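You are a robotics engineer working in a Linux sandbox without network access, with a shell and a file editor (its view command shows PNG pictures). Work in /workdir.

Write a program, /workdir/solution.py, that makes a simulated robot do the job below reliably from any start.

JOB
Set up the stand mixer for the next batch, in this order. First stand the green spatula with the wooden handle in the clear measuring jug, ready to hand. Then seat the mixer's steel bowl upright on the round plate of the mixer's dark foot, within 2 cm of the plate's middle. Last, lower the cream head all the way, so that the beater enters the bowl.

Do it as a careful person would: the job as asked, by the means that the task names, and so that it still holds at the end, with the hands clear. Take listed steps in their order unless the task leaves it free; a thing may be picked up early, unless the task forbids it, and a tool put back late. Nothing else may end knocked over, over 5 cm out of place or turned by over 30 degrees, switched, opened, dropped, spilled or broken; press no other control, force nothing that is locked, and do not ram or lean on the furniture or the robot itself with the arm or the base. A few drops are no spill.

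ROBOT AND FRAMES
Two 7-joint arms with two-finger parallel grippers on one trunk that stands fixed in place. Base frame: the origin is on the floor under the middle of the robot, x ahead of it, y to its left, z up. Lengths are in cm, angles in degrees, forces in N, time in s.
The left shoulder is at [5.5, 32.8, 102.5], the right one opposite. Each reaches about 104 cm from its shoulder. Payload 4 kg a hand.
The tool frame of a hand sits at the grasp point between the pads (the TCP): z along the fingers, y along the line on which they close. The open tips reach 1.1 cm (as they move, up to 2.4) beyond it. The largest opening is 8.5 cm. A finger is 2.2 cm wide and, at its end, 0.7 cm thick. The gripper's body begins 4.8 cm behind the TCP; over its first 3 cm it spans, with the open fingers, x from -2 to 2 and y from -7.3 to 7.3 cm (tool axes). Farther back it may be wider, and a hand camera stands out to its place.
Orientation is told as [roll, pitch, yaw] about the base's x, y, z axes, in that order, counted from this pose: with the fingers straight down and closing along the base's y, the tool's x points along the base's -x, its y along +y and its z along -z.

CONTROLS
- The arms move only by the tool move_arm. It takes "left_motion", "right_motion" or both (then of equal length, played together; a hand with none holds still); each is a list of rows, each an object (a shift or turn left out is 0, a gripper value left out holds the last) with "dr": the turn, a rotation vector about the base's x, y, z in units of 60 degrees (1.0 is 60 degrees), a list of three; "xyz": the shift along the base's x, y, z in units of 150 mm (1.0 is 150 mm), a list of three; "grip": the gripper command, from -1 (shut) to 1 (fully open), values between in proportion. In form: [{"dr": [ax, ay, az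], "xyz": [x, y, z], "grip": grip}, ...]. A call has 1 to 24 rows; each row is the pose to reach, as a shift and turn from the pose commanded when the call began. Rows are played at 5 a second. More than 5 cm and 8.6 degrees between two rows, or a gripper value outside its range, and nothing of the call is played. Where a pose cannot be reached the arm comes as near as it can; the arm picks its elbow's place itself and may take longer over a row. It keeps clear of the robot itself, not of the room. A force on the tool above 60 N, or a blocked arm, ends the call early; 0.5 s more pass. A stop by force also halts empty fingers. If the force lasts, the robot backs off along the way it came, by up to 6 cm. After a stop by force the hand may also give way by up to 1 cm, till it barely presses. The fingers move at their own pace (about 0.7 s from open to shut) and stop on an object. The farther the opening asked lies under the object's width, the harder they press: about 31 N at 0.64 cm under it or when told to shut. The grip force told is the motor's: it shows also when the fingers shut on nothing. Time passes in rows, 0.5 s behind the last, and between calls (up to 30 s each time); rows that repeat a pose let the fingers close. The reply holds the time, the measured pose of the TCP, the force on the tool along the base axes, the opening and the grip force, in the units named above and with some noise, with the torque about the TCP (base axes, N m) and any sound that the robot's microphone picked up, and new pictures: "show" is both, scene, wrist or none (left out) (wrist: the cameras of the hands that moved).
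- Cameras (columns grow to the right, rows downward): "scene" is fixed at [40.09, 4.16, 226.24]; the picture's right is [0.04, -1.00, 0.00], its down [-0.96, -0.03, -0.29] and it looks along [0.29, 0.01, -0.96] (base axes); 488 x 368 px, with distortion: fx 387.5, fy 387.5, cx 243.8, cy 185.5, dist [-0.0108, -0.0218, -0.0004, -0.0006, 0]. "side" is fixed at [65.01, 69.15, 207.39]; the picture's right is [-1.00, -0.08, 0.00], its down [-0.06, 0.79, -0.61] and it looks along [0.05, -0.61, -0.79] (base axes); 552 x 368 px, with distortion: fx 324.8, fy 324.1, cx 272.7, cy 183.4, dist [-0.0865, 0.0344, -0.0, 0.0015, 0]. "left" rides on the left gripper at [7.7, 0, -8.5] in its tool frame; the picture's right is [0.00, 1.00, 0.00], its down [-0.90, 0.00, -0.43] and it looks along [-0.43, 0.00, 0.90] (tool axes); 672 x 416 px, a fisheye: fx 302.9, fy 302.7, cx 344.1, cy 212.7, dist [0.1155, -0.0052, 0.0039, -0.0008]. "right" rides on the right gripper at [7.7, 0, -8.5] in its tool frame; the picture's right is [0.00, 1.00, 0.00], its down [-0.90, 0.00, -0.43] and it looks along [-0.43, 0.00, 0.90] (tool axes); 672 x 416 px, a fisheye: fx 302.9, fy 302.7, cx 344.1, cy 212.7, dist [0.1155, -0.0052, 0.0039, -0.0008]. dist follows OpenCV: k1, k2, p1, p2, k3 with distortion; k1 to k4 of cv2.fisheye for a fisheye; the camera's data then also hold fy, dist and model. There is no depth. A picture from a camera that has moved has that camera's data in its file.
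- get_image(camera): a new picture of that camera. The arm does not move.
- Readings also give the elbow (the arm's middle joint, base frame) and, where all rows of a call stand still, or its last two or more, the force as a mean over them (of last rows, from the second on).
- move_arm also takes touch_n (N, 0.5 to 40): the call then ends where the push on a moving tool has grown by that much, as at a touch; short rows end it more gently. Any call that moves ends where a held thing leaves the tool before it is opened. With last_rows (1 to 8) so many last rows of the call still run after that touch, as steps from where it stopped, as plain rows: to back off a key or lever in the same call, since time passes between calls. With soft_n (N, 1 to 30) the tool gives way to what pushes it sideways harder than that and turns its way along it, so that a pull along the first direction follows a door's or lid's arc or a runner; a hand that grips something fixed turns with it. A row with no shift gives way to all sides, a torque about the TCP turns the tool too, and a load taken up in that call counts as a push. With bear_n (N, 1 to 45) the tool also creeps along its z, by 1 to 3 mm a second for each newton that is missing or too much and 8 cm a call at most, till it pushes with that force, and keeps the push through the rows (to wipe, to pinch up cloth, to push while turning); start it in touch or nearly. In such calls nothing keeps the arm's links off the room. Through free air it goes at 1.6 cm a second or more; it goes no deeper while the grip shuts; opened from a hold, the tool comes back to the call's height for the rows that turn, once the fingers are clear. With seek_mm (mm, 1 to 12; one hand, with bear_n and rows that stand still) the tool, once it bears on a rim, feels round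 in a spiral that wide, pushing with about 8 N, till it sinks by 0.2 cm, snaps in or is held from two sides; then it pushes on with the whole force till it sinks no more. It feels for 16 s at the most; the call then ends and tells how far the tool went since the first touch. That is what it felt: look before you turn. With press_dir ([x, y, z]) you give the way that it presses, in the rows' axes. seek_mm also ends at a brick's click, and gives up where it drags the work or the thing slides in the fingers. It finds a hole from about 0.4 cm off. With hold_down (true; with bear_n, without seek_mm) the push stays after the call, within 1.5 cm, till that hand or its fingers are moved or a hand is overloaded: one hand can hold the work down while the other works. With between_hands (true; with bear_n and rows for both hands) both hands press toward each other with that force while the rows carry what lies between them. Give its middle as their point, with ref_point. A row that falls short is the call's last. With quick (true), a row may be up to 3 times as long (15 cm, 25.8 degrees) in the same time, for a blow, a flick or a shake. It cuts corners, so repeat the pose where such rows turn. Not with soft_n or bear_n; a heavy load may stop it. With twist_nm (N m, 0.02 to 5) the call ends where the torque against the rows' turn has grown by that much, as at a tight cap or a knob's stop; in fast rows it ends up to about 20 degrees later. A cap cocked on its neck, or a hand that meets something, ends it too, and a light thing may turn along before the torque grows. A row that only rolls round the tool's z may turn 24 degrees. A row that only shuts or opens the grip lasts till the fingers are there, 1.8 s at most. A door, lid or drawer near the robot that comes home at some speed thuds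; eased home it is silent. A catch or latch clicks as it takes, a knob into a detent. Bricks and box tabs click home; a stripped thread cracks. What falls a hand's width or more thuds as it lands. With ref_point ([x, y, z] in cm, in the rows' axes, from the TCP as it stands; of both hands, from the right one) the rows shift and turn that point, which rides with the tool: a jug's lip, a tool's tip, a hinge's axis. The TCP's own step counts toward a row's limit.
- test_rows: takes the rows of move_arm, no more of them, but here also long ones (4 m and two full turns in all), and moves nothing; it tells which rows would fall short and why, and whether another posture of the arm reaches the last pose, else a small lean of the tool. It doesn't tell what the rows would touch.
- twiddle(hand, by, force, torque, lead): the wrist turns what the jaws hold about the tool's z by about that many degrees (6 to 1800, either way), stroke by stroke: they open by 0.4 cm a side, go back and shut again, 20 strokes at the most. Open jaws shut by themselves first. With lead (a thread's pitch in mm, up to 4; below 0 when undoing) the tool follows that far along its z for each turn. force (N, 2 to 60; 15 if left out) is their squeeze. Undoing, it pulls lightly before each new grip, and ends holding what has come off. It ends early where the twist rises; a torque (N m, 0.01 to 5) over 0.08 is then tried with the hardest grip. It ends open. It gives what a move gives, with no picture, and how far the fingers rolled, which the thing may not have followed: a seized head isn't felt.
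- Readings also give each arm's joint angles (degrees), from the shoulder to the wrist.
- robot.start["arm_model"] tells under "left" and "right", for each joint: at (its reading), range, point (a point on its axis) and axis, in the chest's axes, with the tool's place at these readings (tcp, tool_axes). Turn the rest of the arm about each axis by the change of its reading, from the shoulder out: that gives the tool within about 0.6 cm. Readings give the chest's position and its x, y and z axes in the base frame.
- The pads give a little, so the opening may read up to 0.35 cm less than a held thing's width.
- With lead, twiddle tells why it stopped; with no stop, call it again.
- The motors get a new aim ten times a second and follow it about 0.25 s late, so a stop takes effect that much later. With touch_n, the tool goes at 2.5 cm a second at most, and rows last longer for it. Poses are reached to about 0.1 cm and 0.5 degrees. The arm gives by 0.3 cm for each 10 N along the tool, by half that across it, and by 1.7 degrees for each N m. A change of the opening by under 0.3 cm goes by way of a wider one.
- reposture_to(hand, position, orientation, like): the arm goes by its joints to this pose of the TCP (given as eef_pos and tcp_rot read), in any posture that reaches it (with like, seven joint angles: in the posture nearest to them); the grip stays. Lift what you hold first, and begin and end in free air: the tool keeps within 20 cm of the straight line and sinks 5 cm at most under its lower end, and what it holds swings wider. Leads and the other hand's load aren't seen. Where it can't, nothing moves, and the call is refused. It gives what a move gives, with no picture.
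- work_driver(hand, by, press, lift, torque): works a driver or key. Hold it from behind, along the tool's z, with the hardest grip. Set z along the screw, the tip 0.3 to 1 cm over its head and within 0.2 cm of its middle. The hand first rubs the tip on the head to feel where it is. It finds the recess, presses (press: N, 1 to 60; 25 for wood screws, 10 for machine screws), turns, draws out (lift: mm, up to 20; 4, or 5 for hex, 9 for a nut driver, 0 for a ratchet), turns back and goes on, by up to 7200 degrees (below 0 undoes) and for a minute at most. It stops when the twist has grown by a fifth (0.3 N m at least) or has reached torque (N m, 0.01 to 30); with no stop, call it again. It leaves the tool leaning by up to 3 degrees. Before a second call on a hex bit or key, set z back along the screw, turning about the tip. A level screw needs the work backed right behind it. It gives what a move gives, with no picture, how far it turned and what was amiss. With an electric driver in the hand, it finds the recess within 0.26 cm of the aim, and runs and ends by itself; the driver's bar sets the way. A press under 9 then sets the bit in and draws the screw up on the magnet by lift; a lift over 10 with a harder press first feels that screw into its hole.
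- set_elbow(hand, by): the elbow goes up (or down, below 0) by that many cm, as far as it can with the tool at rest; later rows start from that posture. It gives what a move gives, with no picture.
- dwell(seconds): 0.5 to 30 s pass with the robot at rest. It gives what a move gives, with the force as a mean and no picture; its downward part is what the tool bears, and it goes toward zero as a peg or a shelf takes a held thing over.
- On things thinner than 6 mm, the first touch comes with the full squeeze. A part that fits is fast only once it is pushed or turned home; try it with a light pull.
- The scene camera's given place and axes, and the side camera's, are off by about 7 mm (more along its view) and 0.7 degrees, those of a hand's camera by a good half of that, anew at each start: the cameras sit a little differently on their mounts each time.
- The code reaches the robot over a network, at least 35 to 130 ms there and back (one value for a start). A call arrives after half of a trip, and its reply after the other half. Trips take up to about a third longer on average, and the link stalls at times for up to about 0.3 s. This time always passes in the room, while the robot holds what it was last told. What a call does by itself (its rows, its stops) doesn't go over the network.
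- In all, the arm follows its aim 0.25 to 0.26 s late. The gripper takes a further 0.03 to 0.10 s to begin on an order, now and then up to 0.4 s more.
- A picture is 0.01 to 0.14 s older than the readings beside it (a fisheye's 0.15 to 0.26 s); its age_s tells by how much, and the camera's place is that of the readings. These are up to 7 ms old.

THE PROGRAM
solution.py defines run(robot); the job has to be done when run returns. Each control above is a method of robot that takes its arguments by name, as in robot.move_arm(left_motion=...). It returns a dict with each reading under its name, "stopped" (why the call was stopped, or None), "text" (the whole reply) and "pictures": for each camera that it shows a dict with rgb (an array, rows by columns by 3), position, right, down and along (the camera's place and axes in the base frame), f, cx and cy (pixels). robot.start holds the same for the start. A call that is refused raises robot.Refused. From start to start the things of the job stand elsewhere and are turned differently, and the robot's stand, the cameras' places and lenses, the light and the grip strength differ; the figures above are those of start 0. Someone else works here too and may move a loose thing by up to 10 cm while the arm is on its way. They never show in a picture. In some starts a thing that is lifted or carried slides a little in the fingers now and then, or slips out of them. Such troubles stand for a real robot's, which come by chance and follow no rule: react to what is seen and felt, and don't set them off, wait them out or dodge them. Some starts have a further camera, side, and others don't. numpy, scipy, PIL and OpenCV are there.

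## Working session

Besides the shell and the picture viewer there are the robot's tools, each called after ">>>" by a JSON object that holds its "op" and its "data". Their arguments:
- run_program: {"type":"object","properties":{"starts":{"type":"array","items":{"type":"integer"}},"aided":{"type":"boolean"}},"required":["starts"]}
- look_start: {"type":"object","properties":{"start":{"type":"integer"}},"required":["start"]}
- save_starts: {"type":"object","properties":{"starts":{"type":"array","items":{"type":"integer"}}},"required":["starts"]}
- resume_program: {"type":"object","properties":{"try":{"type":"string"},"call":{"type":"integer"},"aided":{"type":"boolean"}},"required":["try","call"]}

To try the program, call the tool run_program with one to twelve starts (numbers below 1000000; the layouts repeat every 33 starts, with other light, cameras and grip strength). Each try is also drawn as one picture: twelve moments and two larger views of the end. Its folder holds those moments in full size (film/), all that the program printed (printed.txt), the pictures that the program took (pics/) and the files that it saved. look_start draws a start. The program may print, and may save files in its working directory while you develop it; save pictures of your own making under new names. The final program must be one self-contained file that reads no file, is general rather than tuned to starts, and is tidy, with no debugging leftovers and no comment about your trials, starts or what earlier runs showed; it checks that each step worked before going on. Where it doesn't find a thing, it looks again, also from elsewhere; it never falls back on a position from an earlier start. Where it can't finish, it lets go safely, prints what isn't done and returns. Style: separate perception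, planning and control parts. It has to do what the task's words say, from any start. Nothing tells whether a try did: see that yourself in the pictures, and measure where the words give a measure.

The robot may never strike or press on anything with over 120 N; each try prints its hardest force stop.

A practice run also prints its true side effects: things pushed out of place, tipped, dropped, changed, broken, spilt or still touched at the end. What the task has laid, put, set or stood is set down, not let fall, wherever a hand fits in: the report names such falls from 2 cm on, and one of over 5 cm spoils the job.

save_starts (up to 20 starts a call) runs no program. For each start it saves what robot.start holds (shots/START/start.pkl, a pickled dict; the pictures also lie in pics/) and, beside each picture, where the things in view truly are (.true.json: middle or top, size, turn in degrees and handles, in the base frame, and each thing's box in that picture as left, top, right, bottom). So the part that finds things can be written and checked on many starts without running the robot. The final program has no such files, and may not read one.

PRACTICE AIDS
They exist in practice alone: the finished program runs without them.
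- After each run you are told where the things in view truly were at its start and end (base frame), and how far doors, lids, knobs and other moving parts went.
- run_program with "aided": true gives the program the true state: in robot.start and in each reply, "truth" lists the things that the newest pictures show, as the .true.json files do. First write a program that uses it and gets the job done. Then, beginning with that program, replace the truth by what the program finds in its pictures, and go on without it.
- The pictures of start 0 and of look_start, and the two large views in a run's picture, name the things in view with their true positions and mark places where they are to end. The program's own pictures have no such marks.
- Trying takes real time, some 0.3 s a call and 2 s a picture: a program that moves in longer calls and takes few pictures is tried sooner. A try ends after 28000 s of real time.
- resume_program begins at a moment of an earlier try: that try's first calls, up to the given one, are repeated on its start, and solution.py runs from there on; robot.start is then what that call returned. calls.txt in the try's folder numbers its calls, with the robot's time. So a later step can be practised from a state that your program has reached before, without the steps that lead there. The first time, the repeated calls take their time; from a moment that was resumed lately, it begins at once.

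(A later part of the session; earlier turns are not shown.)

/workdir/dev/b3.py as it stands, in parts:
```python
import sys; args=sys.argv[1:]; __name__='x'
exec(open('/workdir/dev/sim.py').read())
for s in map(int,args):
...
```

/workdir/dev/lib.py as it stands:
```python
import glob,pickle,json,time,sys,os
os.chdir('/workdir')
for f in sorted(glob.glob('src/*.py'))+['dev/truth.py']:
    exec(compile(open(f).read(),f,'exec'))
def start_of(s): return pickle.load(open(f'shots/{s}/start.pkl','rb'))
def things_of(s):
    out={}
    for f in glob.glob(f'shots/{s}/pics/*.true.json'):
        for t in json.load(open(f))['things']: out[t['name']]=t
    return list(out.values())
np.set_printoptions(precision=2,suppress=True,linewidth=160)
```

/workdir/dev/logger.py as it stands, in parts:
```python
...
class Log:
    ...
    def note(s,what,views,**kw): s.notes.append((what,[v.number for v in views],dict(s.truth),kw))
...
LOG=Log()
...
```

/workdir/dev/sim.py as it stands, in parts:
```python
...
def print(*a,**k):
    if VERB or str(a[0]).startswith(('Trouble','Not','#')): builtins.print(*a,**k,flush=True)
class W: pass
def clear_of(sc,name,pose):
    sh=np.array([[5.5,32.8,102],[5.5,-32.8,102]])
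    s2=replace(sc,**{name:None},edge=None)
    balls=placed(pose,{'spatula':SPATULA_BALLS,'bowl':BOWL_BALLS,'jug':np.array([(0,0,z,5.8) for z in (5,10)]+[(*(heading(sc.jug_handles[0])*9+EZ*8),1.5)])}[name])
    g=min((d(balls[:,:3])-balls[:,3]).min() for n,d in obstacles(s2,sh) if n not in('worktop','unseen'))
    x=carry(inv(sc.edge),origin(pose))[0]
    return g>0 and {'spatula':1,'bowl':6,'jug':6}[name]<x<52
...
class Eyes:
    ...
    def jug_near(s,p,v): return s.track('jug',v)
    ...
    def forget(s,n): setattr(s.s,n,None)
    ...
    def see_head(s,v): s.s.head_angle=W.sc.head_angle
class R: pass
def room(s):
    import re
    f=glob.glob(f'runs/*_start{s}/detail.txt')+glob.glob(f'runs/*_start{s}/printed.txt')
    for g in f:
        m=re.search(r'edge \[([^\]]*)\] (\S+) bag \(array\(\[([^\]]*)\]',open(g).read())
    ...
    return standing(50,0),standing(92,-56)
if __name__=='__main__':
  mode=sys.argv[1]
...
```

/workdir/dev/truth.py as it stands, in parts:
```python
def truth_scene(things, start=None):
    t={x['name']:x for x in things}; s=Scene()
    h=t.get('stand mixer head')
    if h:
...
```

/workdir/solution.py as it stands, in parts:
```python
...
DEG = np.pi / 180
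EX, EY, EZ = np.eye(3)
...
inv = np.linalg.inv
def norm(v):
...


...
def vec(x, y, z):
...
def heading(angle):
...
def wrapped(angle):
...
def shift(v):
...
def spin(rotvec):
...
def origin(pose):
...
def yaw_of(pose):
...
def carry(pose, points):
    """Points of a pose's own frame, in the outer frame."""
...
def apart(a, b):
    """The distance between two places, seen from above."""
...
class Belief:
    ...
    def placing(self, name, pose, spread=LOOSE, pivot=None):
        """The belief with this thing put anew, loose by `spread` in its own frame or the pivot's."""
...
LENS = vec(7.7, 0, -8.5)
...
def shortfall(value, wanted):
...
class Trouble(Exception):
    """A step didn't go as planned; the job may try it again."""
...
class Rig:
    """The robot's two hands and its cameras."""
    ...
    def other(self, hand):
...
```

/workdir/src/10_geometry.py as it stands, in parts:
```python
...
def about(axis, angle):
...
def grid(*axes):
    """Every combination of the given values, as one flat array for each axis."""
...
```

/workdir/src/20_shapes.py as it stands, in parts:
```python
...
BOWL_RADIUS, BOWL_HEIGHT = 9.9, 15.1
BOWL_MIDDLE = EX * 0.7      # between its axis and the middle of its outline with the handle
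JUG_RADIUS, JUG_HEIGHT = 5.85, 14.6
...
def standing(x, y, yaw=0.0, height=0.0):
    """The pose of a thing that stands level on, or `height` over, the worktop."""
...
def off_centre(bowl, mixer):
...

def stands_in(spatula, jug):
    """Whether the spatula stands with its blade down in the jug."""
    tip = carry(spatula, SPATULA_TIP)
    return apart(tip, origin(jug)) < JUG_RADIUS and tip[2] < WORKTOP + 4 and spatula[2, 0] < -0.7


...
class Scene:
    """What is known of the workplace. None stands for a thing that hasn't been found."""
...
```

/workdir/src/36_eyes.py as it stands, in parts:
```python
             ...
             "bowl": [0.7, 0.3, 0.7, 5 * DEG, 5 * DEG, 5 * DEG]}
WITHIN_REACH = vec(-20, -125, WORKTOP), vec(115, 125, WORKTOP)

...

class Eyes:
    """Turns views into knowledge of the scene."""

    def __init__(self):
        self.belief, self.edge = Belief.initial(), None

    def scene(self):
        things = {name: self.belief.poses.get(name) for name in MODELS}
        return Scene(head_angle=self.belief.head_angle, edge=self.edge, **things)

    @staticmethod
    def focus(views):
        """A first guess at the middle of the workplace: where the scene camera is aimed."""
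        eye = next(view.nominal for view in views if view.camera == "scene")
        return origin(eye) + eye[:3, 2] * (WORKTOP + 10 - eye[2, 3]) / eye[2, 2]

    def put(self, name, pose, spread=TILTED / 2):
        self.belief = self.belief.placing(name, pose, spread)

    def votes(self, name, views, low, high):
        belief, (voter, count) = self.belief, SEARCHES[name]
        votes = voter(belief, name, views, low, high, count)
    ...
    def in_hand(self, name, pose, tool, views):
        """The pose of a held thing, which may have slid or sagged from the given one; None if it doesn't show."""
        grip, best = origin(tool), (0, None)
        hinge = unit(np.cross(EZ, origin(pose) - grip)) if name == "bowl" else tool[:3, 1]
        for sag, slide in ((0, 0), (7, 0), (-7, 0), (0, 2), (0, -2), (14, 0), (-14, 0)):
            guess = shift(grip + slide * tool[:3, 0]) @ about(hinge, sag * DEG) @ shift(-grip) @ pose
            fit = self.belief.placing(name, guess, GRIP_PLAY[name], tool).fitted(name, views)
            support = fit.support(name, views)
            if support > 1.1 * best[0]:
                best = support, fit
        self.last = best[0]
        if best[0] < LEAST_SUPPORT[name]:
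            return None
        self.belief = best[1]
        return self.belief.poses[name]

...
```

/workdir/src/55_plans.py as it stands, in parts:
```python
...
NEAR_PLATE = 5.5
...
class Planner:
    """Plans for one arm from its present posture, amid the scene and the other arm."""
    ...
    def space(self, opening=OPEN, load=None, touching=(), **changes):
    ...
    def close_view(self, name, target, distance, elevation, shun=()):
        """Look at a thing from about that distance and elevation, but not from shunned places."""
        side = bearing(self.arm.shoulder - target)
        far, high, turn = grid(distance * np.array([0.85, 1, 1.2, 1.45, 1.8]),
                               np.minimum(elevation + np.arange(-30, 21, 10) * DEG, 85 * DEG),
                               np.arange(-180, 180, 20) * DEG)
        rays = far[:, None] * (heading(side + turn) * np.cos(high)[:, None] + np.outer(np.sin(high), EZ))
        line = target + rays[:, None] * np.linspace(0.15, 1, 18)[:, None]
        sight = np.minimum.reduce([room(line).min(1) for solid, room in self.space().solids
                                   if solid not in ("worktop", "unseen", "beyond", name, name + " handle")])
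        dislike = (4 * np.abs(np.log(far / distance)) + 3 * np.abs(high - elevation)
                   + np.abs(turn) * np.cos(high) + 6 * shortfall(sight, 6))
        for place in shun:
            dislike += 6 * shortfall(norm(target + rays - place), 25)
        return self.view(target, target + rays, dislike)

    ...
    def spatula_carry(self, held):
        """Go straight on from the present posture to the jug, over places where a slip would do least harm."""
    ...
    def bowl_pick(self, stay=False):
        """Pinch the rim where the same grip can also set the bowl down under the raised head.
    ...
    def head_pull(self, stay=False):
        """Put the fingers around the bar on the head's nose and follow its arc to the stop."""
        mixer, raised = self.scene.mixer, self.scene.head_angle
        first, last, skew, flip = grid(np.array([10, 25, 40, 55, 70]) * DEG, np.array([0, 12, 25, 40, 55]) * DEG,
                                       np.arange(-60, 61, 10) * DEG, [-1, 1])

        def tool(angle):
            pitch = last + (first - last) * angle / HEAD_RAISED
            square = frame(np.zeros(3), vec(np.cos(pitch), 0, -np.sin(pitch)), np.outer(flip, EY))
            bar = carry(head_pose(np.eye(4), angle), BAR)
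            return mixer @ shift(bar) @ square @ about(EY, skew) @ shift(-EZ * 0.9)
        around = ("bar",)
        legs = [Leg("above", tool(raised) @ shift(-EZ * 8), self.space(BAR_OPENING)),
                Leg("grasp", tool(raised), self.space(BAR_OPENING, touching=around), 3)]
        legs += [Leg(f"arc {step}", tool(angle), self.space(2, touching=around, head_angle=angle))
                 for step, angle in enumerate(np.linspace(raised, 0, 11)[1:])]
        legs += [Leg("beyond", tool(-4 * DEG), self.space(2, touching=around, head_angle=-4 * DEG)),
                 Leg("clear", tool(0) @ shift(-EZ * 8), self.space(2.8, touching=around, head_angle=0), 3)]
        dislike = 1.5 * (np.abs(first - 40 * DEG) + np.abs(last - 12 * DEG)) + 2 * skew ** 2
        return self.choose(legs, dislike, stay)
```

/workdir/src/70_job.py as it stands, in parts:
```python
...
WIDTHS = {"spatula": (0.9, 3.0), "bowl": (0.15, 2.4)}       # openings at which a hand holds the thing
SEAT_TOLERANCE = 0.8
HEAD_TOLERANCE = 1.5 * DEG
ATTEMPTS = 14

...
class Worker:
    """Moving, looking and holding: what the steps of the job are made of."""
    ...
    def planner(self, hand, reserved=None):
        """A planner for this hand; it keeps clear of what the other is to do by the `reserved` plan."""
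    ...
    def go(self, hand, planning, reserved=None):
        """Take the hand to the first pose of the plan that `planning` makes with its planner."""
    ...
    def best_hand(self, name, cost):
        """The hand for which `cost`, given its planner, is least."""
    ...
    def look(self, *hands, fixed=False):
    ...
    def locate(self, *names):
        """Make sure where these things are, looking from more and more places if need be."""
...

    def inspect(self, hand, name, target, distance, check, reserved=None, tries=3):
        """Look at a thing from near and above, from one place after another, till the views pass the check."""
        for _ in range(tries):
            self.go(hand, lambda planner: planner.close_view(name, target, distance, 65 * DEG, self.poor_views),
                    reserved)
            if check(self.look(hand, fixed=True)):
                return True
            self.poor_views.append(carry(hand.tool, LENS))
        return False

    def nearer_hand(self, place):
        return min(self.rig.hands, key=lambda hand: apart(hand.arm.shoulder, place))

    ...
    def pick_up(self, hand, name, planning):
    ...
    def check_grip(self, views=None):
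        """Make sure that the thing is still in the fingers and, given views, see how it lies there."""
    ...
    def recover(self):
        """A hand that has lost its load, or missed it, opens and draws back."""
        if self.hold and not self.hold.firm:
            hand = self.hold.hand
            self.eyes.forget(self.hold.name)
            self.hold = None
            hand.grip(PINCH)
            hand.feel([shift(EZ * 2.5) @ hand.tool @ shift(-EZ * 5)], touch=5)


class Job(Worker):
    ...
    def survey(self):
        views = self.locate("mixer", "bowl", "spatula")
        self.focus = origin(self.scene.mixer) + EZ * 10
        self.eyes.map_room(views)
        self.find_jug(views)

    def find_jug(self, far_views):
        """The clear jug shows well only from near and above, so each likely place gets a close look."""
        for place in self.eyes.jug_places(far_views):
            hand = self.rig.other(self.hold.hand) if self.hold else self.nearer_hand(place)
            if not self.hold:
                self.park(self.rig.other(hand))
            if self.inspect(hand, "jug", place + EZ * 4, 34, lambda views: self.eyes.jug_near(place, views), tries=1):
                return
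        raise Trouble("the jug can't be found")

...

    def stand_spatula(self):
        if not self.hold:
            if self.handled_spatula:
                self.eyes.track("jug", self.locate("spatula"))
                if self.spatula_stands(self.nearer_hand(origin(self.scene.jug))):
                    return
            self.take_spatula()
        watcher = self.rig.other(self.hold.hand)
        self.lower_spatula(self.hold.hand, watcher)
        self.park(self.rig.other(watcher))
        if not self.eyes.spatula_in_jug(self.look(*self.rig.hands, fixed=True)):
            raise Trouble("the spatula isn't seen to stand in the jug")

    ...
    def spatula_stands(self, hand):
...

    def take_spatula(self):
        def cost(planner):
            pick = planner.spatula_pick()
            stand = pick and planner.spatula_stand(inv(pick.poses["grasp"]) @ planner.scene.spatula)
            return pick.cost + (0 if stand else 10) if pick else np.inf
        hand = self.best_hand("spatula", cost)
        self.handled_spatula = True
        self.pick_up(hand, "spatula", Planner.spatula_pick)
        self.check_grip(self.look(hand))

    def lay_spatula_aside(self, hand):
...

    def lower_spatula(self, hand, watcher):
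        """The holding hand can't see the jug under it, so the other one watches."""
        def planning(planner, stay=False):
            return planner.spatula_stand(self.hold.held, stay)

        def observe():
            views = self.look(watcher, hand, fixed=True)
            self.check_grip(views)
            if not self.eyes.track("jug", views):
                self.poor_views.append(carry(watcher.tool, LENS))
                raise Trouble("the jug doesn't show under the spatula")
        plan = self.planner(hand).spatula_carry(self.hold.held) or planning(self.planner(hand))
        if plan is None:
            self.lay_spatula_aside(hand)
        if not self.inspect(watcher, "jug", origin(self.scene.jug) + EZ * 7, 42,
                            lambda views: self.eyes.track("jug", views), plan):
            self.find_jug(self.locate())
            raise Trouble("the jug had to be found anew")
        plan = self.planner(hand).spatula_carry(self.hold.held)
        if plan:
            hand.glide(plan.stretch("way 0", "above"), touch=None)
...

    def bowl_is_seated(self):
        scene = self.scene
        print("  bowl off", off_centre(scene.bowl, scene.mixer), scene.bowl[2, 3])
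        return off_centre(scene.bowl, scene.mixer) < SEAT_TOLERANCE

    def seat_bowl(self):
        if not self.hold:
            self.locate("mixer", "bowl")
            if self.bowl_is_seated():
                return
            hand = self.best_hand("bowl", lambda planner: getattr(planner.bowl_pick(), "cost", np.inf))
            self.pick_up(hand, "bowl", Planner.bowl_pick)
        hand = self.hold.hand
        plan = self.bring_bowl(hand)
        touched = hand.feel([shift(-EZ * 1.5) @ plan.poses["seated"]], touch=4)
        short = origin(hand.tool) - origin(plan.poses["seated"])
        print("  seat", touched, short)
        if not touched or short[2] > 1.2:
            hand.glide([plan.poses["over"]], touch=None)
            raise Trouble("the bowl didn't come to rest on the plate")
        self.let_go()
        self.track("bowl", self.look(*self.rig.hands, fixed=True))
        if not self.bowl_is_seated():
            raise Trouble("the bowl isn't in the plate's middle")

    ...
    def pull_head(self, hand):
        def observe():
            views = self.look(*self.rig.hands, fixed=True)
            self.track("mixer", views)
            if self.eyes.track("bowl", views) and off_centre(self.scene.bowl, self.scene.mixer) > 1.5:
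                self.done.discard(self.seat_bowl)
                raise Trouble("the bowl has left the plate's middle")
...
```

View /workdir/dev/t.png

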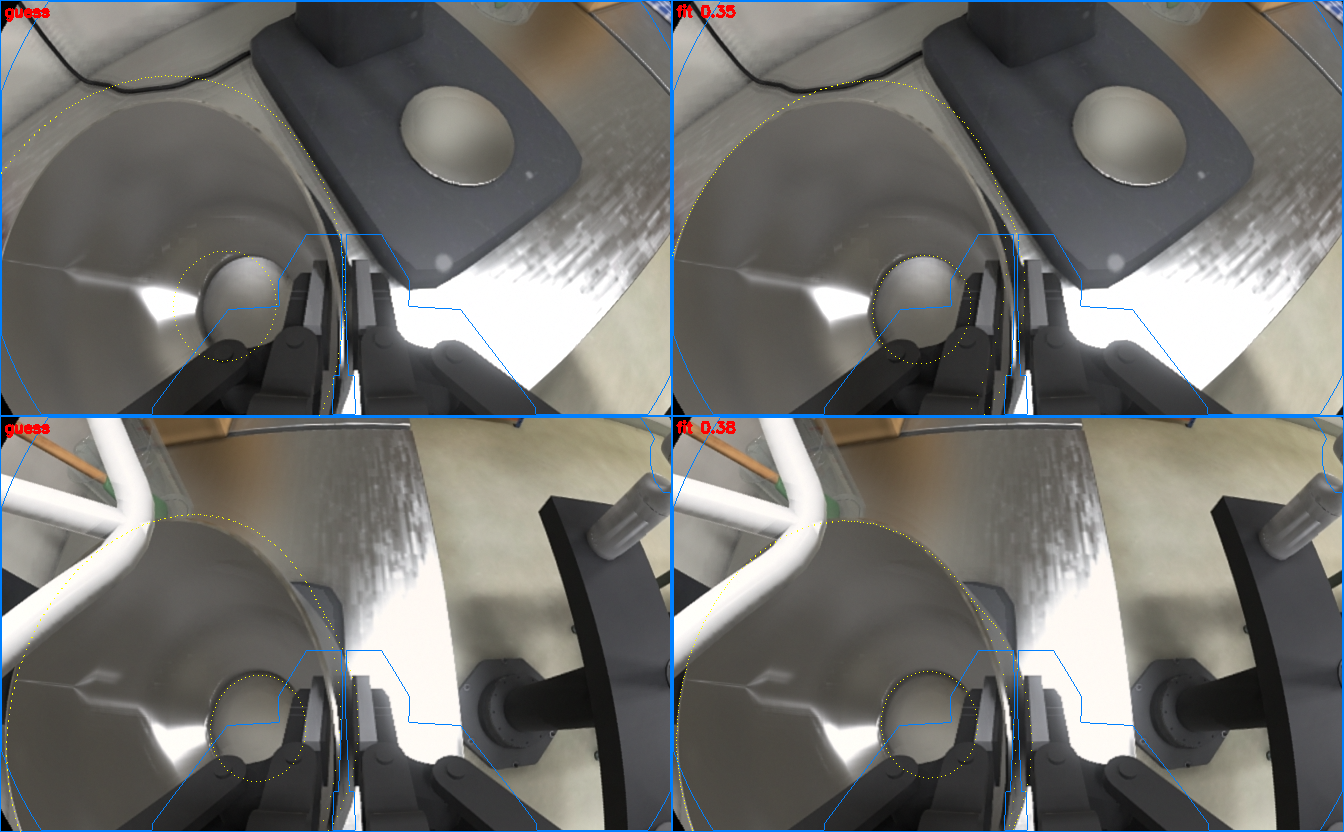

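```bash
cd /workdir; python3 - <<'E'
p='src/36_eyes.py'; s=open(p).read()
old=s[s.index("        grip, best = origin(tool), (0, None)"):s.index("            fit = self.belief.placing(name, guess")]
new='''        best = 0, None
        for move, turn in SLIPS[name]:
            guess = tool @ shift(move) @ spin(np.radians(turn)) @ inv(tool) @ pose
'''
s=s.replace(old,new)
s=s.replace('''WITHIN_REACH =''','''SLIPS = {"spatula": [(EX * slide, EY * turn) for slide in (0, -2, 2) for turn in (0, -10, 10)],
         "bowl": [(EX * 0, turn) for turn in itertools.product((0, -8, 8), repeat=3)]}
WITHIN_REACH =''')
open(p,'w').write(s)

p='src/20_shapes.py'; s=open(p).read()
s=s.replace("BOWL_MIDDLE = EX * 0.7      # between its axis and the middle of its outline with the handle","BOWL_MIDDLE = EX * 0.9      # halfway from its axis to the middle of its outline with the handle")
s=s.replace('''def stands_in(''','''def is_seated(bowl, mixer, tolerance):
    """Whether the bowl is upright on the plate, with its axis and its outline's middle within the tolerance."""
    middles = carry(bowl, np.outer([0, 2], BOWL_MIDDLE))
    return apart(middles, origin(mixer)).max() < tolerance and bowl[2, 2] > np.cos(6 * DEG)


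def stands_in(''')
open(p,'w').write(s)

p='src/55_plans.py'; s=open(p).read()
old=s[s.index("        sight = np.minimum.reduce([room(line)"):s.index("        for place in shun:")]
new='''        sight = np.minimum.reduce([room(line) for solid, room in self.space().solids
                                   if solid not in ("worktop", "unseen", "beyond", name, name + " handle")])
        dislike = (4 * np.abs(np.log(far / distance)) + 3 * np.abs(high - elevation) + np.abs(turn) * np.cos(high)
                   + 6 * shortfall(sight.min(1), 6) + 15 * shortfall(sight, 12).mean(1))
'''
s=s.replace(old,new); open(p,'w').write(s)

p='src/70_job.py'; s=open(p).read()
def rep(a,b):
    global s
    assert a in s, a
    s=s.replace(a,b)
def repl(a,z,b):
    global s
    i=s.index(a); j=s.index(z,i); s=s[:i]+b+s[j:]
rep("SEAT_TOLERANCE = 0.8","SEAT_TOLERANCE = 1.7")
rep("ATTEMPTS = 14","ATTEMPTS = 25")
repl("    def inspect(self","    def nearer_hand",'''    def peer(self, hand, name, target, distance, elevation, reserved=None):
        """New views, with this hand's camera near the target and away from where it has seen poorly."""
        self.go(hand, lambda planner: planner.close_view(name, target, distance, elevation, self.poor_views), reserved)
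        return self.look(*self.rig.hands, fixed=True)

''')
rep('''            hand = self.hold.hand
            self.eyes.forget(self.hold.name)
            self.hold = None
''','''            hand, pose = self.hold.hand, self.hold.pose
            self.eyes.put(self.hold.name, standing(*origin(pose)[:2], yaw_of(pose)))
            self.hold = None
''')
rep('''self.locate("mixer", "bowl", "spatula")''','''self.locate("mixer", "bowl")''')
rep('''            if self.inspect(hand, "jug", place + EZ * 4, 34, lambda views: self.eyes.jug_near(place, views), tries=1):
                return
''','''            if self.eyes.track("jug", self.peer(hand, "jug", place + EZ * 4, 34, 65 * DEG), place):
                return
''')
repl("    def stand_spatula(self):","    def take_spatula",'''    def spatula_stands(self):
        self.eyes.track("jug", self.locate("spatula"))
        return stands_in(self.scene.spatula, self.scene.jug)

    def stand_spatula(self):
        if not self.hold:
            if self.spatula_stands():
                return
            self.take_spatula()
        self.lower_spatula(self.hold.hand, self.rig.other(self.hold.hand))
        if not self.spatula_stands():
            raise Trouble("the spatula doesn't stand in the jug")

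''')
rep("        self.handled_spatula = True\n","")
repl("        def observe():\n            views = self.look(watcher, hand","        plan = self.planner(hand).spatula_carry(self.hold.held)\n        if plan:",'''        def observe():
            views = self.look(watcher, hand, fixed=True)
            self.check_grip(views)
            if not self.eyes.track("jug", views):
                self.poor_views.append(carry(watcher.tool, LENS))
                raise Trouble("the jug doesn't show under the spatula")
        plan = self.planner(hand).spatula_carry(self.hold.held) or planning(self.planner(hand))
        if plan is None:
            self.lay_spatula_aside(hand)
        self.watch_jug(watcher, plan)
''')
rep('''    def lower_spatula(self''','''    def watch_jug(self, watcher, reserved):
        for _ in range(3):
            target = origin(self.scene.jug) + EZ * 7
            if self.eyes.track("jug", self.peer(watcher, "jug", target, 42, 65 * DEG, reserved)):
                return
            self.poor_views.append(carry(watcher.tool, LENS))
        self.find_jug(self.locate())
        raise Trouble("the jug had to be found anew")

    def lower_spatula(self''')
repl("    def bowl_is_seated","        hand = self.hold.hand\n        plan = self.bring_bowl",'''    def bowl_is_seated(self):
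        self.locate("mixer", "bowl")
        return is_seated(self.scene.bowl, self.scene.mixer, SEAT_TOLERANCE)

    def take_bowl(self):
        bowl = self.scene.bowl
        if off_centre(bowl, self.scene.mixer) > NEAR_PLATE:
            views = self.peer(self.nearer_hand(origin(bowl)), "bowl", carry(bowl, EZ * BOWL_HEIGHT), 28, 85 * DEG)
            self.track("bowl", views)
            self.eyes.see_bowl_handle(views)
        hand = self.best_hand("bowl", lambda planner: getattr(planner.bowl_pick(), "cost", np.inf))
        self.pick_up(hand, "bowl", Planner.bowl_pick)

    def seat_bowl(self):
        if not self.hold:
            if self.bowl_is_seated():
                return
            self.take_bowl()
''')
rep('''        self.track("bowl", self.look(*self.rig.hands, fixed=True))
        if not self.bowl_is_seated():''','''        self.eyes.track("bowl", self.look(hand))
        if not self.bowl_is_seated():''')
rep('''off_centre(self.scene.bowl, self.scene.mixer) > 1.5:''','''not is_seated(self.scene.bowl, self.scene.mixer, 2.0):''')
open(p,'w').write(s)
E
cat > dev/watch.py <<'E'

# ---------------- dev: log what the real Eyes see (and, in aided runs, their error)
def _err(e,n):
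    if not LOG.truth: return ''
    sc=truth_scene(list(LOG.truth.values())); a,b=getattr(e.scene(),n,None),getattr(sc,n,None)
    if a is None or b is None: return ''
    d=origin(a)-origin(b)
    if n=='bowl': d=carry(a,vec(1.85,0,7.5))-carry(b,vec(1.85,0,7.5))
    ang=abs(wrapped(yaw_of(a)-yaw_of(b)))/DEG if n!='jug' and abs(a[2,0])<.8 else 0
    return f'err {d} {ang:.1f}deg'+(' <<<<<<' if norm(d)>1.2 or ang>12 else '')
def _watch(meth):
    f=getattr(Eyes,meth)
    def g(self,*a):
        views=next(x for x in a if isinstance(x,list)); name=a[0] if isinstance(a[0],str) else {'see_bowl_handle':'bowl','map_room':'bag'}.get(meth,'')
        LOG.note(meth+' '+name,views,args=[x for x in a if x is not views],belief=(self.belief.poses,self.belief.covariance,self.belief.head_angle),edge=self.edge)
        old=self.belief.poses.get(name); self.last=0; t=time.process_time()
        r=f(self,*a); new=self.belief.poses.get(name); out=''
        if new is not None: out=f'{origin(new)} yaw {yaw_of(new)/DEG:.0f} tilt {np.arccos(min(abs(new[2,2]),1))/DEG:.0f}'
        if old is not None and new is not None and norm(origin(new)-origin(old))>1: out+=f' shifted {origin(new)-origin(old)}'
        if meth=='see_head': out=f'{self.belief.head_angle/DEG:.1f}'
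        if meth=='jug_places': out=str(np.array(r)[:,:2]).replace('\n','')
        print(f'  {meth} {name} v{views[0].number}+{len(views)} {r if isinstance(r,(bool,np.bool_)) else ""} s{self.last:.2f} {time.process_time()-t:.1f}s {out} {_err(self,name) if name else ""}')
        return r
    setattr(Eyes,meth,g)
for _m in ('find','track','map_room','jug_places','see_bowl_handle','in_hand','see_head'): _watch(_m)
import os as _os
if NO_SIDE:
    _init=Rig.__init__
    def _i(self,robot): _init(self,robot); self.fixed_cameras=['scene']
    Rig.__init__=_i
E
cat > dev/build.sh <<'E'
#!/bin/bash
cd /workdir
case $1 in
 log) (cat src/*.py dev/truth.py dev/logger.py; echo "NO_SIDE=False"; cat dev/watch.py) > solution.py;;
 noside) (cat src/*.py dev/truth.py dev/logger.py; echo "NO_SIDE=True"; cat dev/watch.py) > solution.py;;
 *) cat src/*.py > solution.py;;
esac
[ -n "$2" ] && cat $2 >> solution.py
python3 -c "import ast;ast.parse(open('solution.py').read())" && wc -l solution.py
E
python3 - <<'E'
p='/workdir/dev/sim.py'; s=open(p).read()
i=s.index("class Eyes:"); j=s.index("class R: pass")
s=s[:i]+'''class Eyes:
    def __init__(s): s.s=Scene()
    def scene(s): return s.s
    def focus(s,v): return origin(W.sc.mixer)+EZ*10
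    def track(s,n,v,place=None):
        setattr(s.s,n,shift(W.rng.normal(size=3)*[.05,.05,0])@getattr(W.sc,n)); return True
    find=track
    def map_room(s,v): s.s.edge=W.sc.edge; s.s.bag=W.sc.bag
    def jug_places(s,v): return [origin(W.sc.jug)]
    def put(s,n,p): setattr(s.s,n,p)
    def see_bowl_handle(s,v): pass
    def in_hand(s,n,p,t,v): return getattr(W.sc,n)
    def see_head(s,v): s.s.head_angle=W.sc.head_angle
'''+s[j:]
s=s.replace("[(*(heading(sc.jug_handles[0])*9+EZ*8),1.5)]","[(9,0,8,1.5)]").replace("if n not in('worktop','unseen'))","if n not in('worktop','unseen','jug handle'))")
open(p,'w').write(s)
E
dev/build.sh noside; export OMP_NUM_THREADS=1; (python3 dev/sim.py x 0 2 4 6 8 10 12 14 16 18 20 22 > /tmp/a.txt 2>&1 &  python3 dev/sim.py x 1 3 5 7 9 11 13 15 17 19 21 > /tmp/b.txt 2>&1; wait); cat /tmp/a.txt /tmp/b.txt
```

```text
2224 solution.py
# seed 0 None None Trouble: neither hand can get at the head.
Trouble: the left arm can't get to where it is needed.
Trouble: the left arm can't get to where it is needed.
Trouble: neither hand can get at the head.
Trouble: neither hand can get at the head.
Trouble: the left arm can't get to where it is needed.
Trouble: neither hand can get at the head.
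Trouble: neither hand can get at the head.
Trouble: neither hand can get at the head.
Trouble: neither hand can get at the head.
Trouble: the left arm can't get to where it is needed.
Trouble: neither hand can get at the head.
Trouble: neither hand can get at the head.
Trouble: neither hand can get at the head.
Trouble: the left arm can't get to where it is needed.
Trouble: neither hand can get at the head.
Trouble: neither hand can get at the head.
Trouble: the left arm can't get to where it is needed.
Trouble: neither hand can get at the head.
Trouble: neither hand can get at the head.
Trouble: the left arm can't get to where it is needed.
Trouble: neither hand can get at the head.
Trouble: the left arm can't get to where it is needed.
Trouble: the left arm can't get to where it is needed.
Trouble: neither hand can get at the head.
Not done: lower the head
#  hops 105 18s
# seed 2 None None Trouble: neither hand can get at the head.
Trouble: neither hand can get at the head.
Trouble: neither hand can get at the head.
Trouble: neither hand can get at the head.
Trouble: neither hand can get at the head.
Trouble: neither hand can get at the head.
Trouble: neither hand can get at the head.
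Trouble: neither hand can get at the head.
Trouble: neither hand can get at the head.
Trouble: neither hand can get at the head.
Trouble: neither hand can get at the head.
Trouble: neither hand can get at the head.
Trouble: neither hand can get at the head.
Trouble: neither hand can get at the head.
Trouble: neither hand can get at the head.
Trouble: neither hand can get at the head.
Trouble: neither hand can get at the head.
Trouble: neither hand can get at the head.
Trouble: neither hand can get at the head.
Trouble: neither hand can get at the head.
Trouble: neither hand can get at the head.
Trouble: neither hand can get at the head.
Trouble: neither hand can get at the head.
Trouble: neither hand can get at the head.
Trouble: neither hand can get at the head.
Not done: lower the head
#  hops 60 12s
# seed 4 None None #  hops 50 11s
# seed 6 None None Trouble: neither hand can get at the head.
Trouble: neither hand can get at the head.
Trouble: neither hand can get at the head.
Trouble: neither hand can get at the head.
Trouble: neither hand can get at the head.
Trouble: neither hand can get at the head.
Trouble: neither hand can get at the head.
Trouble: neither hand can get at the head.
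Trouble: neither hand can get at the head.
Trouble: neither hand can get at the head.
Trouble: neither hand can get at the head.
Trouble: neither hand can get at the head.
Trouble: neither hand can get at the head.
Trouble: neither hand can get at the head.
Trouble: neither hand can get at the head.
Trouble: neither hand can get at the head.
Trouble: neither hand can get at the head.
Trouble: neither hand can get at the head.
Trouble: neither hand can get at the head.
Trouble: neither hand can get at the head.
Trouble: neither hand can get at the head.
Trouble: neither hand can get at the head.
Trouble: neither hand can get at the head.
Trouble: neither hand can get at the head.
Trouble: neither hand can get at the head.
Not done: lower the head
#  hops 46 8s
# seed 8 None None #  hops 62 13s
# seed 10 None None #  hops 43 13s
# seed 12 None None #  hops 62 12s
# seed 14 None None Trouble: the spatula can't be stood in the jug with this grip.
Trouble: neither hand can get at the head.
Trouble: the left arm can't get to where it is needed.
Trouble: neither hand can get at the head.
Trouble: neither hand can get at the head.
Trouble: neither hand can get at the head.
Trouble: neither hand can get at the head.
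Trouble: neither hand can get at the head.
Trouble: the left arm can't get to where it is needed.
Trouble: neither hand can get at the head.
Trouble: neither hand can get at the head.
Trouble: neither hand can get at the head.
Trouble: the left arm can't get to where it is needed.
Trouble: neither hand can get at the head.
Trouble: neither hand can get at the head.
Trouble: neither hand can get at the head.
Trouble: the left arm can't get to where it is needed.
Trouble: neither hand can get at the head.
Trouble: the left arm can't get to where it is needed.
Trouble: neither hand can get at the head.
Trouble: neither hand can get at the head.
Trouble: neither hand can get at the head.
Trouble: neither hand can get at the head.
Trouble: neither hand can get at the head.
Trouble: neither hand can get at the head.
Not done: lower the head
#  hops 81 19s
# seed 16 None None #  hops 54 16s
# seed 18 None None Trouble: neither hand can get at the head.
Trouble: neither hand can get at the head.
Trouble: neither hand can get at the head.
Trouble: neither hand can get at the head.
Trouble: neither hand can get at the head.
Trouble: neither hand can get at the head.
Trouble: neither hand can get at the head.
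Trouble: neither hand can get at the head.
Trouble: neither hand can get at the head.
Trouble: neither hand can get at the head.
Trouble: neither hand can get at the head.
Trouble: neither hand can get at the head.
Trouble: neither hand can get at the head.
Trouble: neither hand can get at the head.
Trouble: neither hand can get at the head.
Trouble: neither hand can get at the head.
Trouble: neither hand can get at the head.
Trouble: neither hand can get at the head.
Trouble: neither hand can get at the head.
Trouble: neither hand can get at the head.
Trouble: neither hand can get at the head.
Trouble: neither hand can get at the head.
Trouble: neither hand can get at the head.
Trouble: neither hand can get at the head.
Trouble: neither hand can get at the head.
Not done: lower the head
#  hops 68 19s
# seed 20 None None #  hops 59 8s
# seed 22 None None Trouble: the left arm can't get to where it is needed.
Trouble: the left arm can't get to where it is needed.
#  hops 55 24s
# seed 1 None None #  hops 49 12s
# seed 3 None None #  hops 51 10s
# seed 5 None None Trouble: neither hand can get at the head.
Trouble: neither hand can get at the head.
Trouble: neither hand can get at the head.
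Trouble: neither hand can get at the head.
Trouble: neither hand can get at the head.
Trouble: neither hand can get at the head.
Trouble: neither hand can get at the head.
Trouble: neither hand can get at the head.
Trouble: neither hand can get at the head.
Trouble: neither hand can get at the head.
Trouble: neither hand can get at the head.
Trouble: neither hand can get at the head.
Trouble: neither hand can get at the head.
Trouble: neither hand can get at the head.
Trouble: neither hand can get at the head.
Trouble: neither hand can get at the head.
Trouble: neither hand can get at the head.
Trouble: neither hand can get at the head.
Trouble: neither hand can get at the head.
Trouble: neither hand can get at the head.
Trouble: neither hand can get at the head.
Trouble: neither hand can get at the head.
Trouble: neither hand can get at the head.
Trouble: neither hand can get at the head.
Trouble: neither hand can get at the head.
Not done: lower the head
#  hops 47 13s
# seed 7 None None #  hops 53 15s
# seed 9 None None Trouble: neither hand can get at the head.
Trouble: neither hand can get at the head.
Trouble: neither hand can get at the head.
Trouble: neither hand can get at the head.
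Trouble: neither hand can get at the head.
Trouble: neither hand can get at the head.
Trouble: neither hand can get at the head.
Trouble: neither hand can get at the head.
Trouble: neither hand can get at the head.
Trouble: neither hand can get at the head.
Trouble: neither hand can get at the head.
Trouble: neither hand can get at the head.
Trouble: neither hand can get at the head.
Trouble: neither hand can get at the head.
Trouble: neither hand can get at the head.
Trouble: neither hand can get at the head.
Trouble: neither hand can get at the head.
Trouble: neither hand can get at the head.
Trouble: neither hand can get at the head.
Trouble: neither hand can get at the head.
Trouble: neither hand can get at the head.
Trouble: neither hand can get at the head.
Trouble: neither hand can get at the head.
Trouble: neither hand can get at the head.
Trouble: neither hand can get at the head.
Not done: lower the head
#  hops 50 19s
# seed 11 None None Trouble: neither hand can get at the head.
Trouble: neither hand can get at the head.
Trouble: neither hand can get at the head.
Trouble: neither hand can get at the head.
Trouble: neither hand can get at the head.
Trouble: neither hand can get at the head.
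Trouble: neither hand can get at the head.
Trouble: neither hand can get at the head.
Trouble: neither hand can get at the head.
Trouble: neither hand can get at the head.
Trouble: neither hand can get at the head.
Trouble: neither hand can get at the head.
Trouble: neither hand can get at the head.
Trouble: neither hand can get at the head.
Trouble: neither hand can get at the head.
Trouble: neither hand can get at the head.
Trouble: neither hand can get at the head.
Trouble: neither hand can get at the head.
Trouble: neither hand can get at the head.
Trouble: neither hand can get at the head.
Trouble: neither hand can get at the head.
Trouble: neither hand can get at the head.
Trouble: neither hand can get at the head.
Trouble: neither hand can get at the head.
Trouble: neither hand can get at the head.
Not done: lower the head
#  hops 63 23s
# seed 13 None None Trouble: the left arm can't get to where it is needed.
Trouble: neither hand can get at the head.
Trouble: the left arm can't get to where it is needed.
Trouble: neither hand can get at the head.
Trouble: neither hand can get at the head.
Trouble: neither hand can get at the head.
Trouble: neither hand can get at the head.
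Trouble: neither hand can get at the head.
Trouble: neither hand can get at the head.
Trouble: the left arm can't get to where it is needed.
Trouble: neither hand can get at the head.
Trouble: the left arm can't get to where it is needed.
Trouble: the left arm can't get to where it is needed.
#  hops 89 23s
# seed 15 None None #  hops 57 18s
# seed 17 None None Trouble: neither hand can get at the head.
Trouble: neither hand can get at the head.
Trouble: neither hand can get at the head.
Trouble: neither hand can get at the head.
Trouble: neither hand can get at the head.
Trouble: neither hand can get at the head.
Trouble: neither hand can get at the head.
Trouble: neither hand can get at the head.
Trouble: neither hand can get at the head.
Trouble: neither hand can get at the head.
Trouble: neither hand can get at the head.
Trouble: neither hand can get at the head.
Trouble: neither hand can get at the head.
Trouble: neither hand can get at the head.
Trouble: neither hand can get at the head.
Trouble: neither hand can get at the head.
Trouble: neither hand can get at the head.
Trouble: neither hand can get at the head.
Trouble: neither hand can get at the head.
Trouble: neither hand can get at the head.
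Trouble: neither hand can get at the head.
Trouble: neither hand can get at the head.
Trouble: neither hand can get at the head.
Trouble: neither hand can get at the head.
Trouble: neither hand can get at the head.
Not done: lower the head
#  hops 42 13s
# seed 19 None None Trouble: neither hand can get at the head.
Trouble: neither hand can get at the head.
Trouble: neither hand can get at the head.
Trouble: neither hand can get at the head.
Trouble: neither hand can get at the head.
Trouble: neither hand can get at the head.
Trouble: neither hand can get at the head.
Trouble: neither hand can get at the head.
Trouble: neither hand can get at the head.
Trouble: neither hand can get at the head.
Trouble: neither hand can get at the head.
Trouble: neither hand can get at the head.
Trouble: neither hand can get at the head.
Trouble: neither hand can get at the head.
Trouble: neither hand can get at the head.
Trouble: neither hand can get at the head.
Trouble: neither hand can get at the head.
Trouble: neither hand can get at the head.
Trouble: neither hand can get at the head.
Trouble: neither hand can get at the head.
Trouble: neither hand can get at the head.
Trouble: neither hand can get at the head.
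Trouble: neither hand can get at the head.
Trouble: neither hand can get at the head.
Trouble: neither hand can get at the head.
Not done: lower the head
#  hops 51 11s
# seed 21 None None Trouble: neither hand can get at the head.
Trouble: neither hand can get at the head.
Trouble: neither hand can get at the head.
Trouble: neither hand can get at the head.
Trouble: neither hand can get at the head.
Trouble: neither hand can get at the head.
Trouble: neither hand can get at the head.
Trouble: neither hand can get at the head.
Trouble: neither hand can get at the head.
Trouble: neither hand can get at the head.
Trouble: neither hand can get at the head.
Trouble: neither hand can get at the head.
Trouble: neither hand can get at the head.
Trouble: neither hand can get at the head.
Trouble: neither hand can get at the head.
Trouble: neither hand can get at the head.
Trouble: neither hand can get at the head.
Trouble: neither hand can get at the head.
Trouble: neither hand can get at the head.
Trouble: neither hand can get at the head.
Trouble: neither hand can get at the head.
Trouble: neither hand can get at the head.
Trouble: neither hand can get at the head.
Trouble: neither hand can get at the head.
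Trouble: neither hand can get at the head.
Not done: lower the head
#  hops 47 9s
```

```bash
cd /workdir; cat dev/why.py; grep -n "BAR_OPENING\|def head_pull" -n runs/011_start19/*.py 2>/dev/null | head; ls runs/011_start19
```

```text
import sys; args=sys.argv[1:]; __name__='x'
exec(open('/workdir/dev/sim.py').read())
from collections import Counter
LAST=[]
_bp=best_plan
def best_plan(posture,legs,dislike,stay,dead):
    r=_bp(posture,legs,dislike,stay,dead); LAST.append((posture,legs,dislike,stay,r)); return r
def explain(posture,legs,dislike,stay,r):
    arm=legs[0].space.arm; n=len(dislike)
    ok=np.logical_and.reduce([arm.reaches(l.goal) for l in legs]); pick=np.flatnonzero(ok)
    if stay:
        here=np.repeat(arm.forward(posture[None])[0],n,0); legs=[Leg('here',here,Space(arm,[])),replace(legs[0],steps=4)]+legs[1:]
    builtins.print('   ',arm.hand,[l.name for l in legs][-3:],'stay' if stay else '', 'n',n,'reach',len(pick),'plan',r and round(r.cost,1),end=' ')
    if not len(pick): builtins.print(); return
    pick=pick[:1500]; worst={}
    for si,(tool,space) in enumerate(stations(legs,pick)):
        for s in space.solids:
            g=replace(space,solids=[s]).hand_gaps(tool,pick)
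            for k,part in enumerate(('pad','load','hand')): worst[s[0],part,si]=np.minimum(worst.get((s[0],part,si),99),g[:,k])
    keys=list(worst); M=np.array([worst[k] for k in keys]); best=np.argsort(-M.min(0))
    builtins.print('free',(M.min(0)>0).sum(),'best',[(pick[b].item(),round(M[:,b].min().item(),1),keys[M[:,b].argmin()]) for b in best[:3]])
    good=pick[M.min(0)>0][:60]
    if len(good) and not r:
        q=arm.seeds(legs[0].goal[good],10) if not stay else np.tile(posture,(len(good),1,1)); g=np.repeat(good,q.shape[1]); q,arr=arm.solve(q.reshape(-1,7),legs[0].goal[g],14); why=Counter(); alive=arr.copy(); why['noik']=int((~arr).sum())
        for i,(tool,space) in enumerate(stations(legs,g)):
            q,arr=arm.solve(q,tool,3); pts=arm.forward(q)[1]; why['ik',i]+=int((alive&~arr).sum()); alive&=arr
            for s in space.solids:
                bad=replace(space,solids=[s]).link_gap(pts)<=0; why[s[0]]+=int((alive&bad).sum()); alive&=~bad
        builtins.print('        ',+why,'alive',alive.sum())
for seed in map(int,args[1:]):
    mode=args[0]
    s=seed%100; robot=R(); robot.start=start_of(s); W.sc=truth_scene(things_of(s)); W.sc.edge,W.sc.bag=room(s)
    W.rng=np.random.default_rng(seed); W.hold=None; W.steps=W.hops=0; W.sag=None
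    W.slip=W.rng.choice(['spatula','spatula','bowl']) if 's' in mode else None; W.mover=W.rng.choice(['spatula','jug','bowl']) if 'm' in mode else None
    job=Job(robot)
    for k in range(5):
        LAST.clear()
        try: job.carry_on(); builtins.print(seed,'ok'); break
        except Trouble as t:
            if 'slipped' in str(t): continue
            f=lambda p:f'({p[0,3]:.0f},{p[1,3]:.0f},{yaw_of(p)/DEG:.0f})'
            builtins.print(seed,t,*[n+f(getattr(W.sc,n)) for n in('spatula','jug','bowl','mixer','bag','edge')],'jh %.0f'%(W.sc.jug_handles[0]/DEG))
            for x in [x for x in LAST if x[4] is None][-2:]: explain(*x)
            break
1111:BAR_OPENING = 3.6
1294:    def head_pull(self, stay=False):
1306:        legs = [Leg("hover", tool(raised) @ shift(-EZ * 8), self.space(BAR_OPENING)),
1307:                Leg("grasp", tool(raised), self.space(BAR_OPENING, touching=around), 3)]
1819:        hand.grip(BAR_OPENING)
calls.txt
detail.txt
film
film.png
log.pkl
pics
printed.txt
solution.py
```

```bash
cd /workdir; sed -i "s/,'jh %.0f'%(W.sc.jug_handles\[0\]\/DEG))/)/" dev/why.py; OMP_NUM_THREADS=1 python3 dev/why.py x 2 5 22 | cut -c1-300; diff <(sed -n '/def head_pull/,/return self.choose/p' runs/011_start19/solution.py) <(sed -n '/def head_pull/,/return self.choose/p' src/55_plans.py); diff <(sed -n '/^def obstacles/,/return found/p' runs/011_start19/solution.py) <(sed -n '/^def obstacles/,/return found/p' src/40_kinematics.py); grep -n "^BAR\|^HINGE" runs/011_start19/solution.py
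```

```text
2 neither hand can get at the head spatula(89,-26,150) jug(86,-24,-20) bowl(77,1,-50) mixer(78,0,0) bag(94,-56,2) edge(53,1,2)
    left ['arc 9', 'beyond', 'clear']  n 650 reach 60 plan None free 0 best [(13, -0.1, ('head', 'pad', 3)), (12, -0.1, ('head', 'pad', 3)), (39, -0.1, ('head', 'pad', 3))]
    right ['arc 9', 'beyond', 'clear']  n 650 reach 60 plan None free 0 best [(13, -0.1, ('head', 'pad', 3)), (12, -0.1, ('head', 'pad', 3)), (39, -0.1, ('head', 'pad', 3))]
5 neither hand can get at the head spatula(103,-26,180) jug(99,-26,-140) bowl(77,1,-50) mixer(78,0,0) bag(92,-56,-1) edge(54,-1,-1)
    left ['arc 9', 'beyond', 'clear']  n 650 reach 60 plan None free 0 best [(13, -0.1, ('head', 'pad', 3)), (12, -0.1, ('head', 'pad', 3)), (39, -0.1, ('head', 'pad', 3))]
    right ['arc 9', 'beyond', 'clear']  n 650 reach 60 plan None free 0 best [(13, -0.1, ('head', 'pad', 3)), (12, -0.1, ('head', 'pad', 3)), (39, -0.1, ('head', 'pad', 3))]
22 the left arm can't get to where it is needed spatula(49,-21,-96) jug(70,-34,25) bowl(68,24,0) mixer(69,-1,-1) bag(85,-59,-1) edge(44,-0,-1)
    left ['then down', 'then leant', 'then clear']  n 972 reach 36 plan None free 1 best [(625, 1.0, ('arm', 'hand', 6)), (463, -0.3, ('arm', 'hand', 6)), (629, -0.4, ('arm', 'hand', 7))]
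         Counter({'arm': 10}) alive 0
13c13
<         legs = [Leg("hover", tool(raised) @ shift(-EZ * 8), self.space(BAR_OPENING)),
---
>         legs = [Leg("above", tool(raised) @ shift(-EZ * 8), self.space(BAR_OPENING)),
9,11c9,11
<         found += [("foot", box(scene.mixer, (-11, -11.7, -2), (22.5, 11.7, 4), 1)),
<                   ("column", box(scene.mixer, (11.7, -5.8, 0), (22.5, 5.8, 23), 1)),
<                   ("head", box(head, (-27.5, -6.3, 0), (2.7, 6.3, 11.4), 1.2)),
---
>         found += [("foot", box(scene.mixer, (-10.5, -12.3, -2), (24, 12.3, 4), 1)),
>                   ("column", box(scene.mixer, (12.4, -5.6, 0), (22.5, 5.6, 23), 1)),
>                   ("head", box(head, (-27.7, -6.3, 0), (2.7, 6.3, 11.9), 1.2)),
23,24c23
<         handles = np.array([(*(heading(angle) * 9.6 + EZ * z), 1.9)
<                             for angle in scene.jug_handles for z in (4, 8, 11.5)])
---
>         # The clear handle hardly shows, so it is taken to be all round the jug.
26c25
<                   ("jug handle", cluster(placed(scene.jug, handles)))]
---
>                   ("jug handle", shell(scene.jug, [(10.4, 2.5), (10.4, 12.5), (9, 13.6), (6, 13.6)]))]
137:HINGE = vec(20.4, 0, 23.2)
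140:BAR = vec(-30.2, 0, 5.6)
141:BAR_HALF = 3.2
1111:BAR_OPENING = 3.6
```

```bash
cd /workdir; python3 - <<'E'
p='src/55_plans.py'; s=open(p).read()
s=s.replace("grid(np.array([10, 25, 40, 55, 70]) * DEG, np.array([0, 12, 25, 40, 55]) * DEG,","grid(np.radians([10, 18, 25, 33, 40, 55, 70]), np.radians([0, 12, 25, 40, 55]),")
s=s.replace("about(EY, skew) @ shift(-EZ * 0.9)","about(EY, skew) @ shift(-EZ * 1.15)")
open(p,'w').write(s)
p='src/40_kinematics.py'; s=open(p).read(); s=s.replace("(-27.7, -6.3, 0)","(-27.6, -6.3, 0)"); open(p,'w').write(s)
p='dev/sim.py'; s=open(p).read()
s=s.replace("if __name__=='__main__':","""_go=Worker.go
def go(self,hand,planning,reserved=None):
    try: return _go(self,hand,planning,reserved)
    except Trouble:
        import traceback; p=planning(self.planner(hand,reserved))
        print('#   go failed',hand.name,[f.name for f in traceback.extract_stack()[-4:-1]],'plan',p and round(p.cost,1),end=' '); raise
Worker.go=go
ATTEMPTS=6
if __name__=='__main__':""")
open(p,'w').write(s)
E
cat > dev/simall.sh <<'E'
#!/bin/bash
# simall.sh mode offset
cd /workdir; export OMP_NUM_THREADS=1
python3 dev/sim.py $1 $(seq $2 2 $(($2+22))) > /tmp/a.txt 2>&1 &
python3 dev/sim.py $1 $(seq $(($2+1)) 2 $(($2+22))) > /tmp/b.txt 2>&1; wait
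cat /tmp/a.txt /tmp/b.txt | uniq -c | cut -c6-200
E
chmod +x dev/simall.sh; dev/simall.sh x 0
```

```text
 1 # seed 0 None None #  hops 56 18s
 1 # seed 2 None None #  hops 68 15s
 1 # seed 4 None None #  hops 49 14s
 1 # seed 6 None None #  hops 54 10s
 1 # seed 8 None None #  hops 62 14s
 1 # seed 10 None None #  hops 44 18s
 1 # seed 12 None None #  hops 63 17s
 1 # seed 14 None None Trouble: the spatula can't be stood in the jug with this grip.
 1 #  hops 56 16s
 1 # seed 16 None None #  hops 54 15s
 1 # seed 18 None None #  hops 76 18s
 1 # seed 20 None None #  hops 60 10s
 1 # seed 22 None None #   go failed left ['lower_spatula', 'watch_jug', 'peer'] plan 11.2 Trouble: the left arm can't get to where it is needed.
 1 #   go failed left ['lower_spatula', 'watch_jug', 'peer'] plan 13.0 Trouble: the left arm can't get to where it is needed.
 1 #  hops 55 26s
 1 # seed 1 None None #  hops 49 15s
 1 # seed 3 None None #  hops 49 11s
 1 # seed 5 None None #  hops 55 16s
 1 # seed 7 None None #  hops 54 18s
 1 # seed 9 None None #  hops 58 22s
 1 # seed 11 None None #  hops 71 20s
 1 # seed 13 None None #  hops 57 12s
 1 # seed 15 None None #  hops 56 15s
 1 # seed 17 None None #  hops 59 17s
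 1 # seed 19 None None #  hops 59 15s
 1 # seed 21 None None #  hops 55 11s
```

```bash
cd /workdir; dev/build.sh noside
```

```text
2224 solution.py
```

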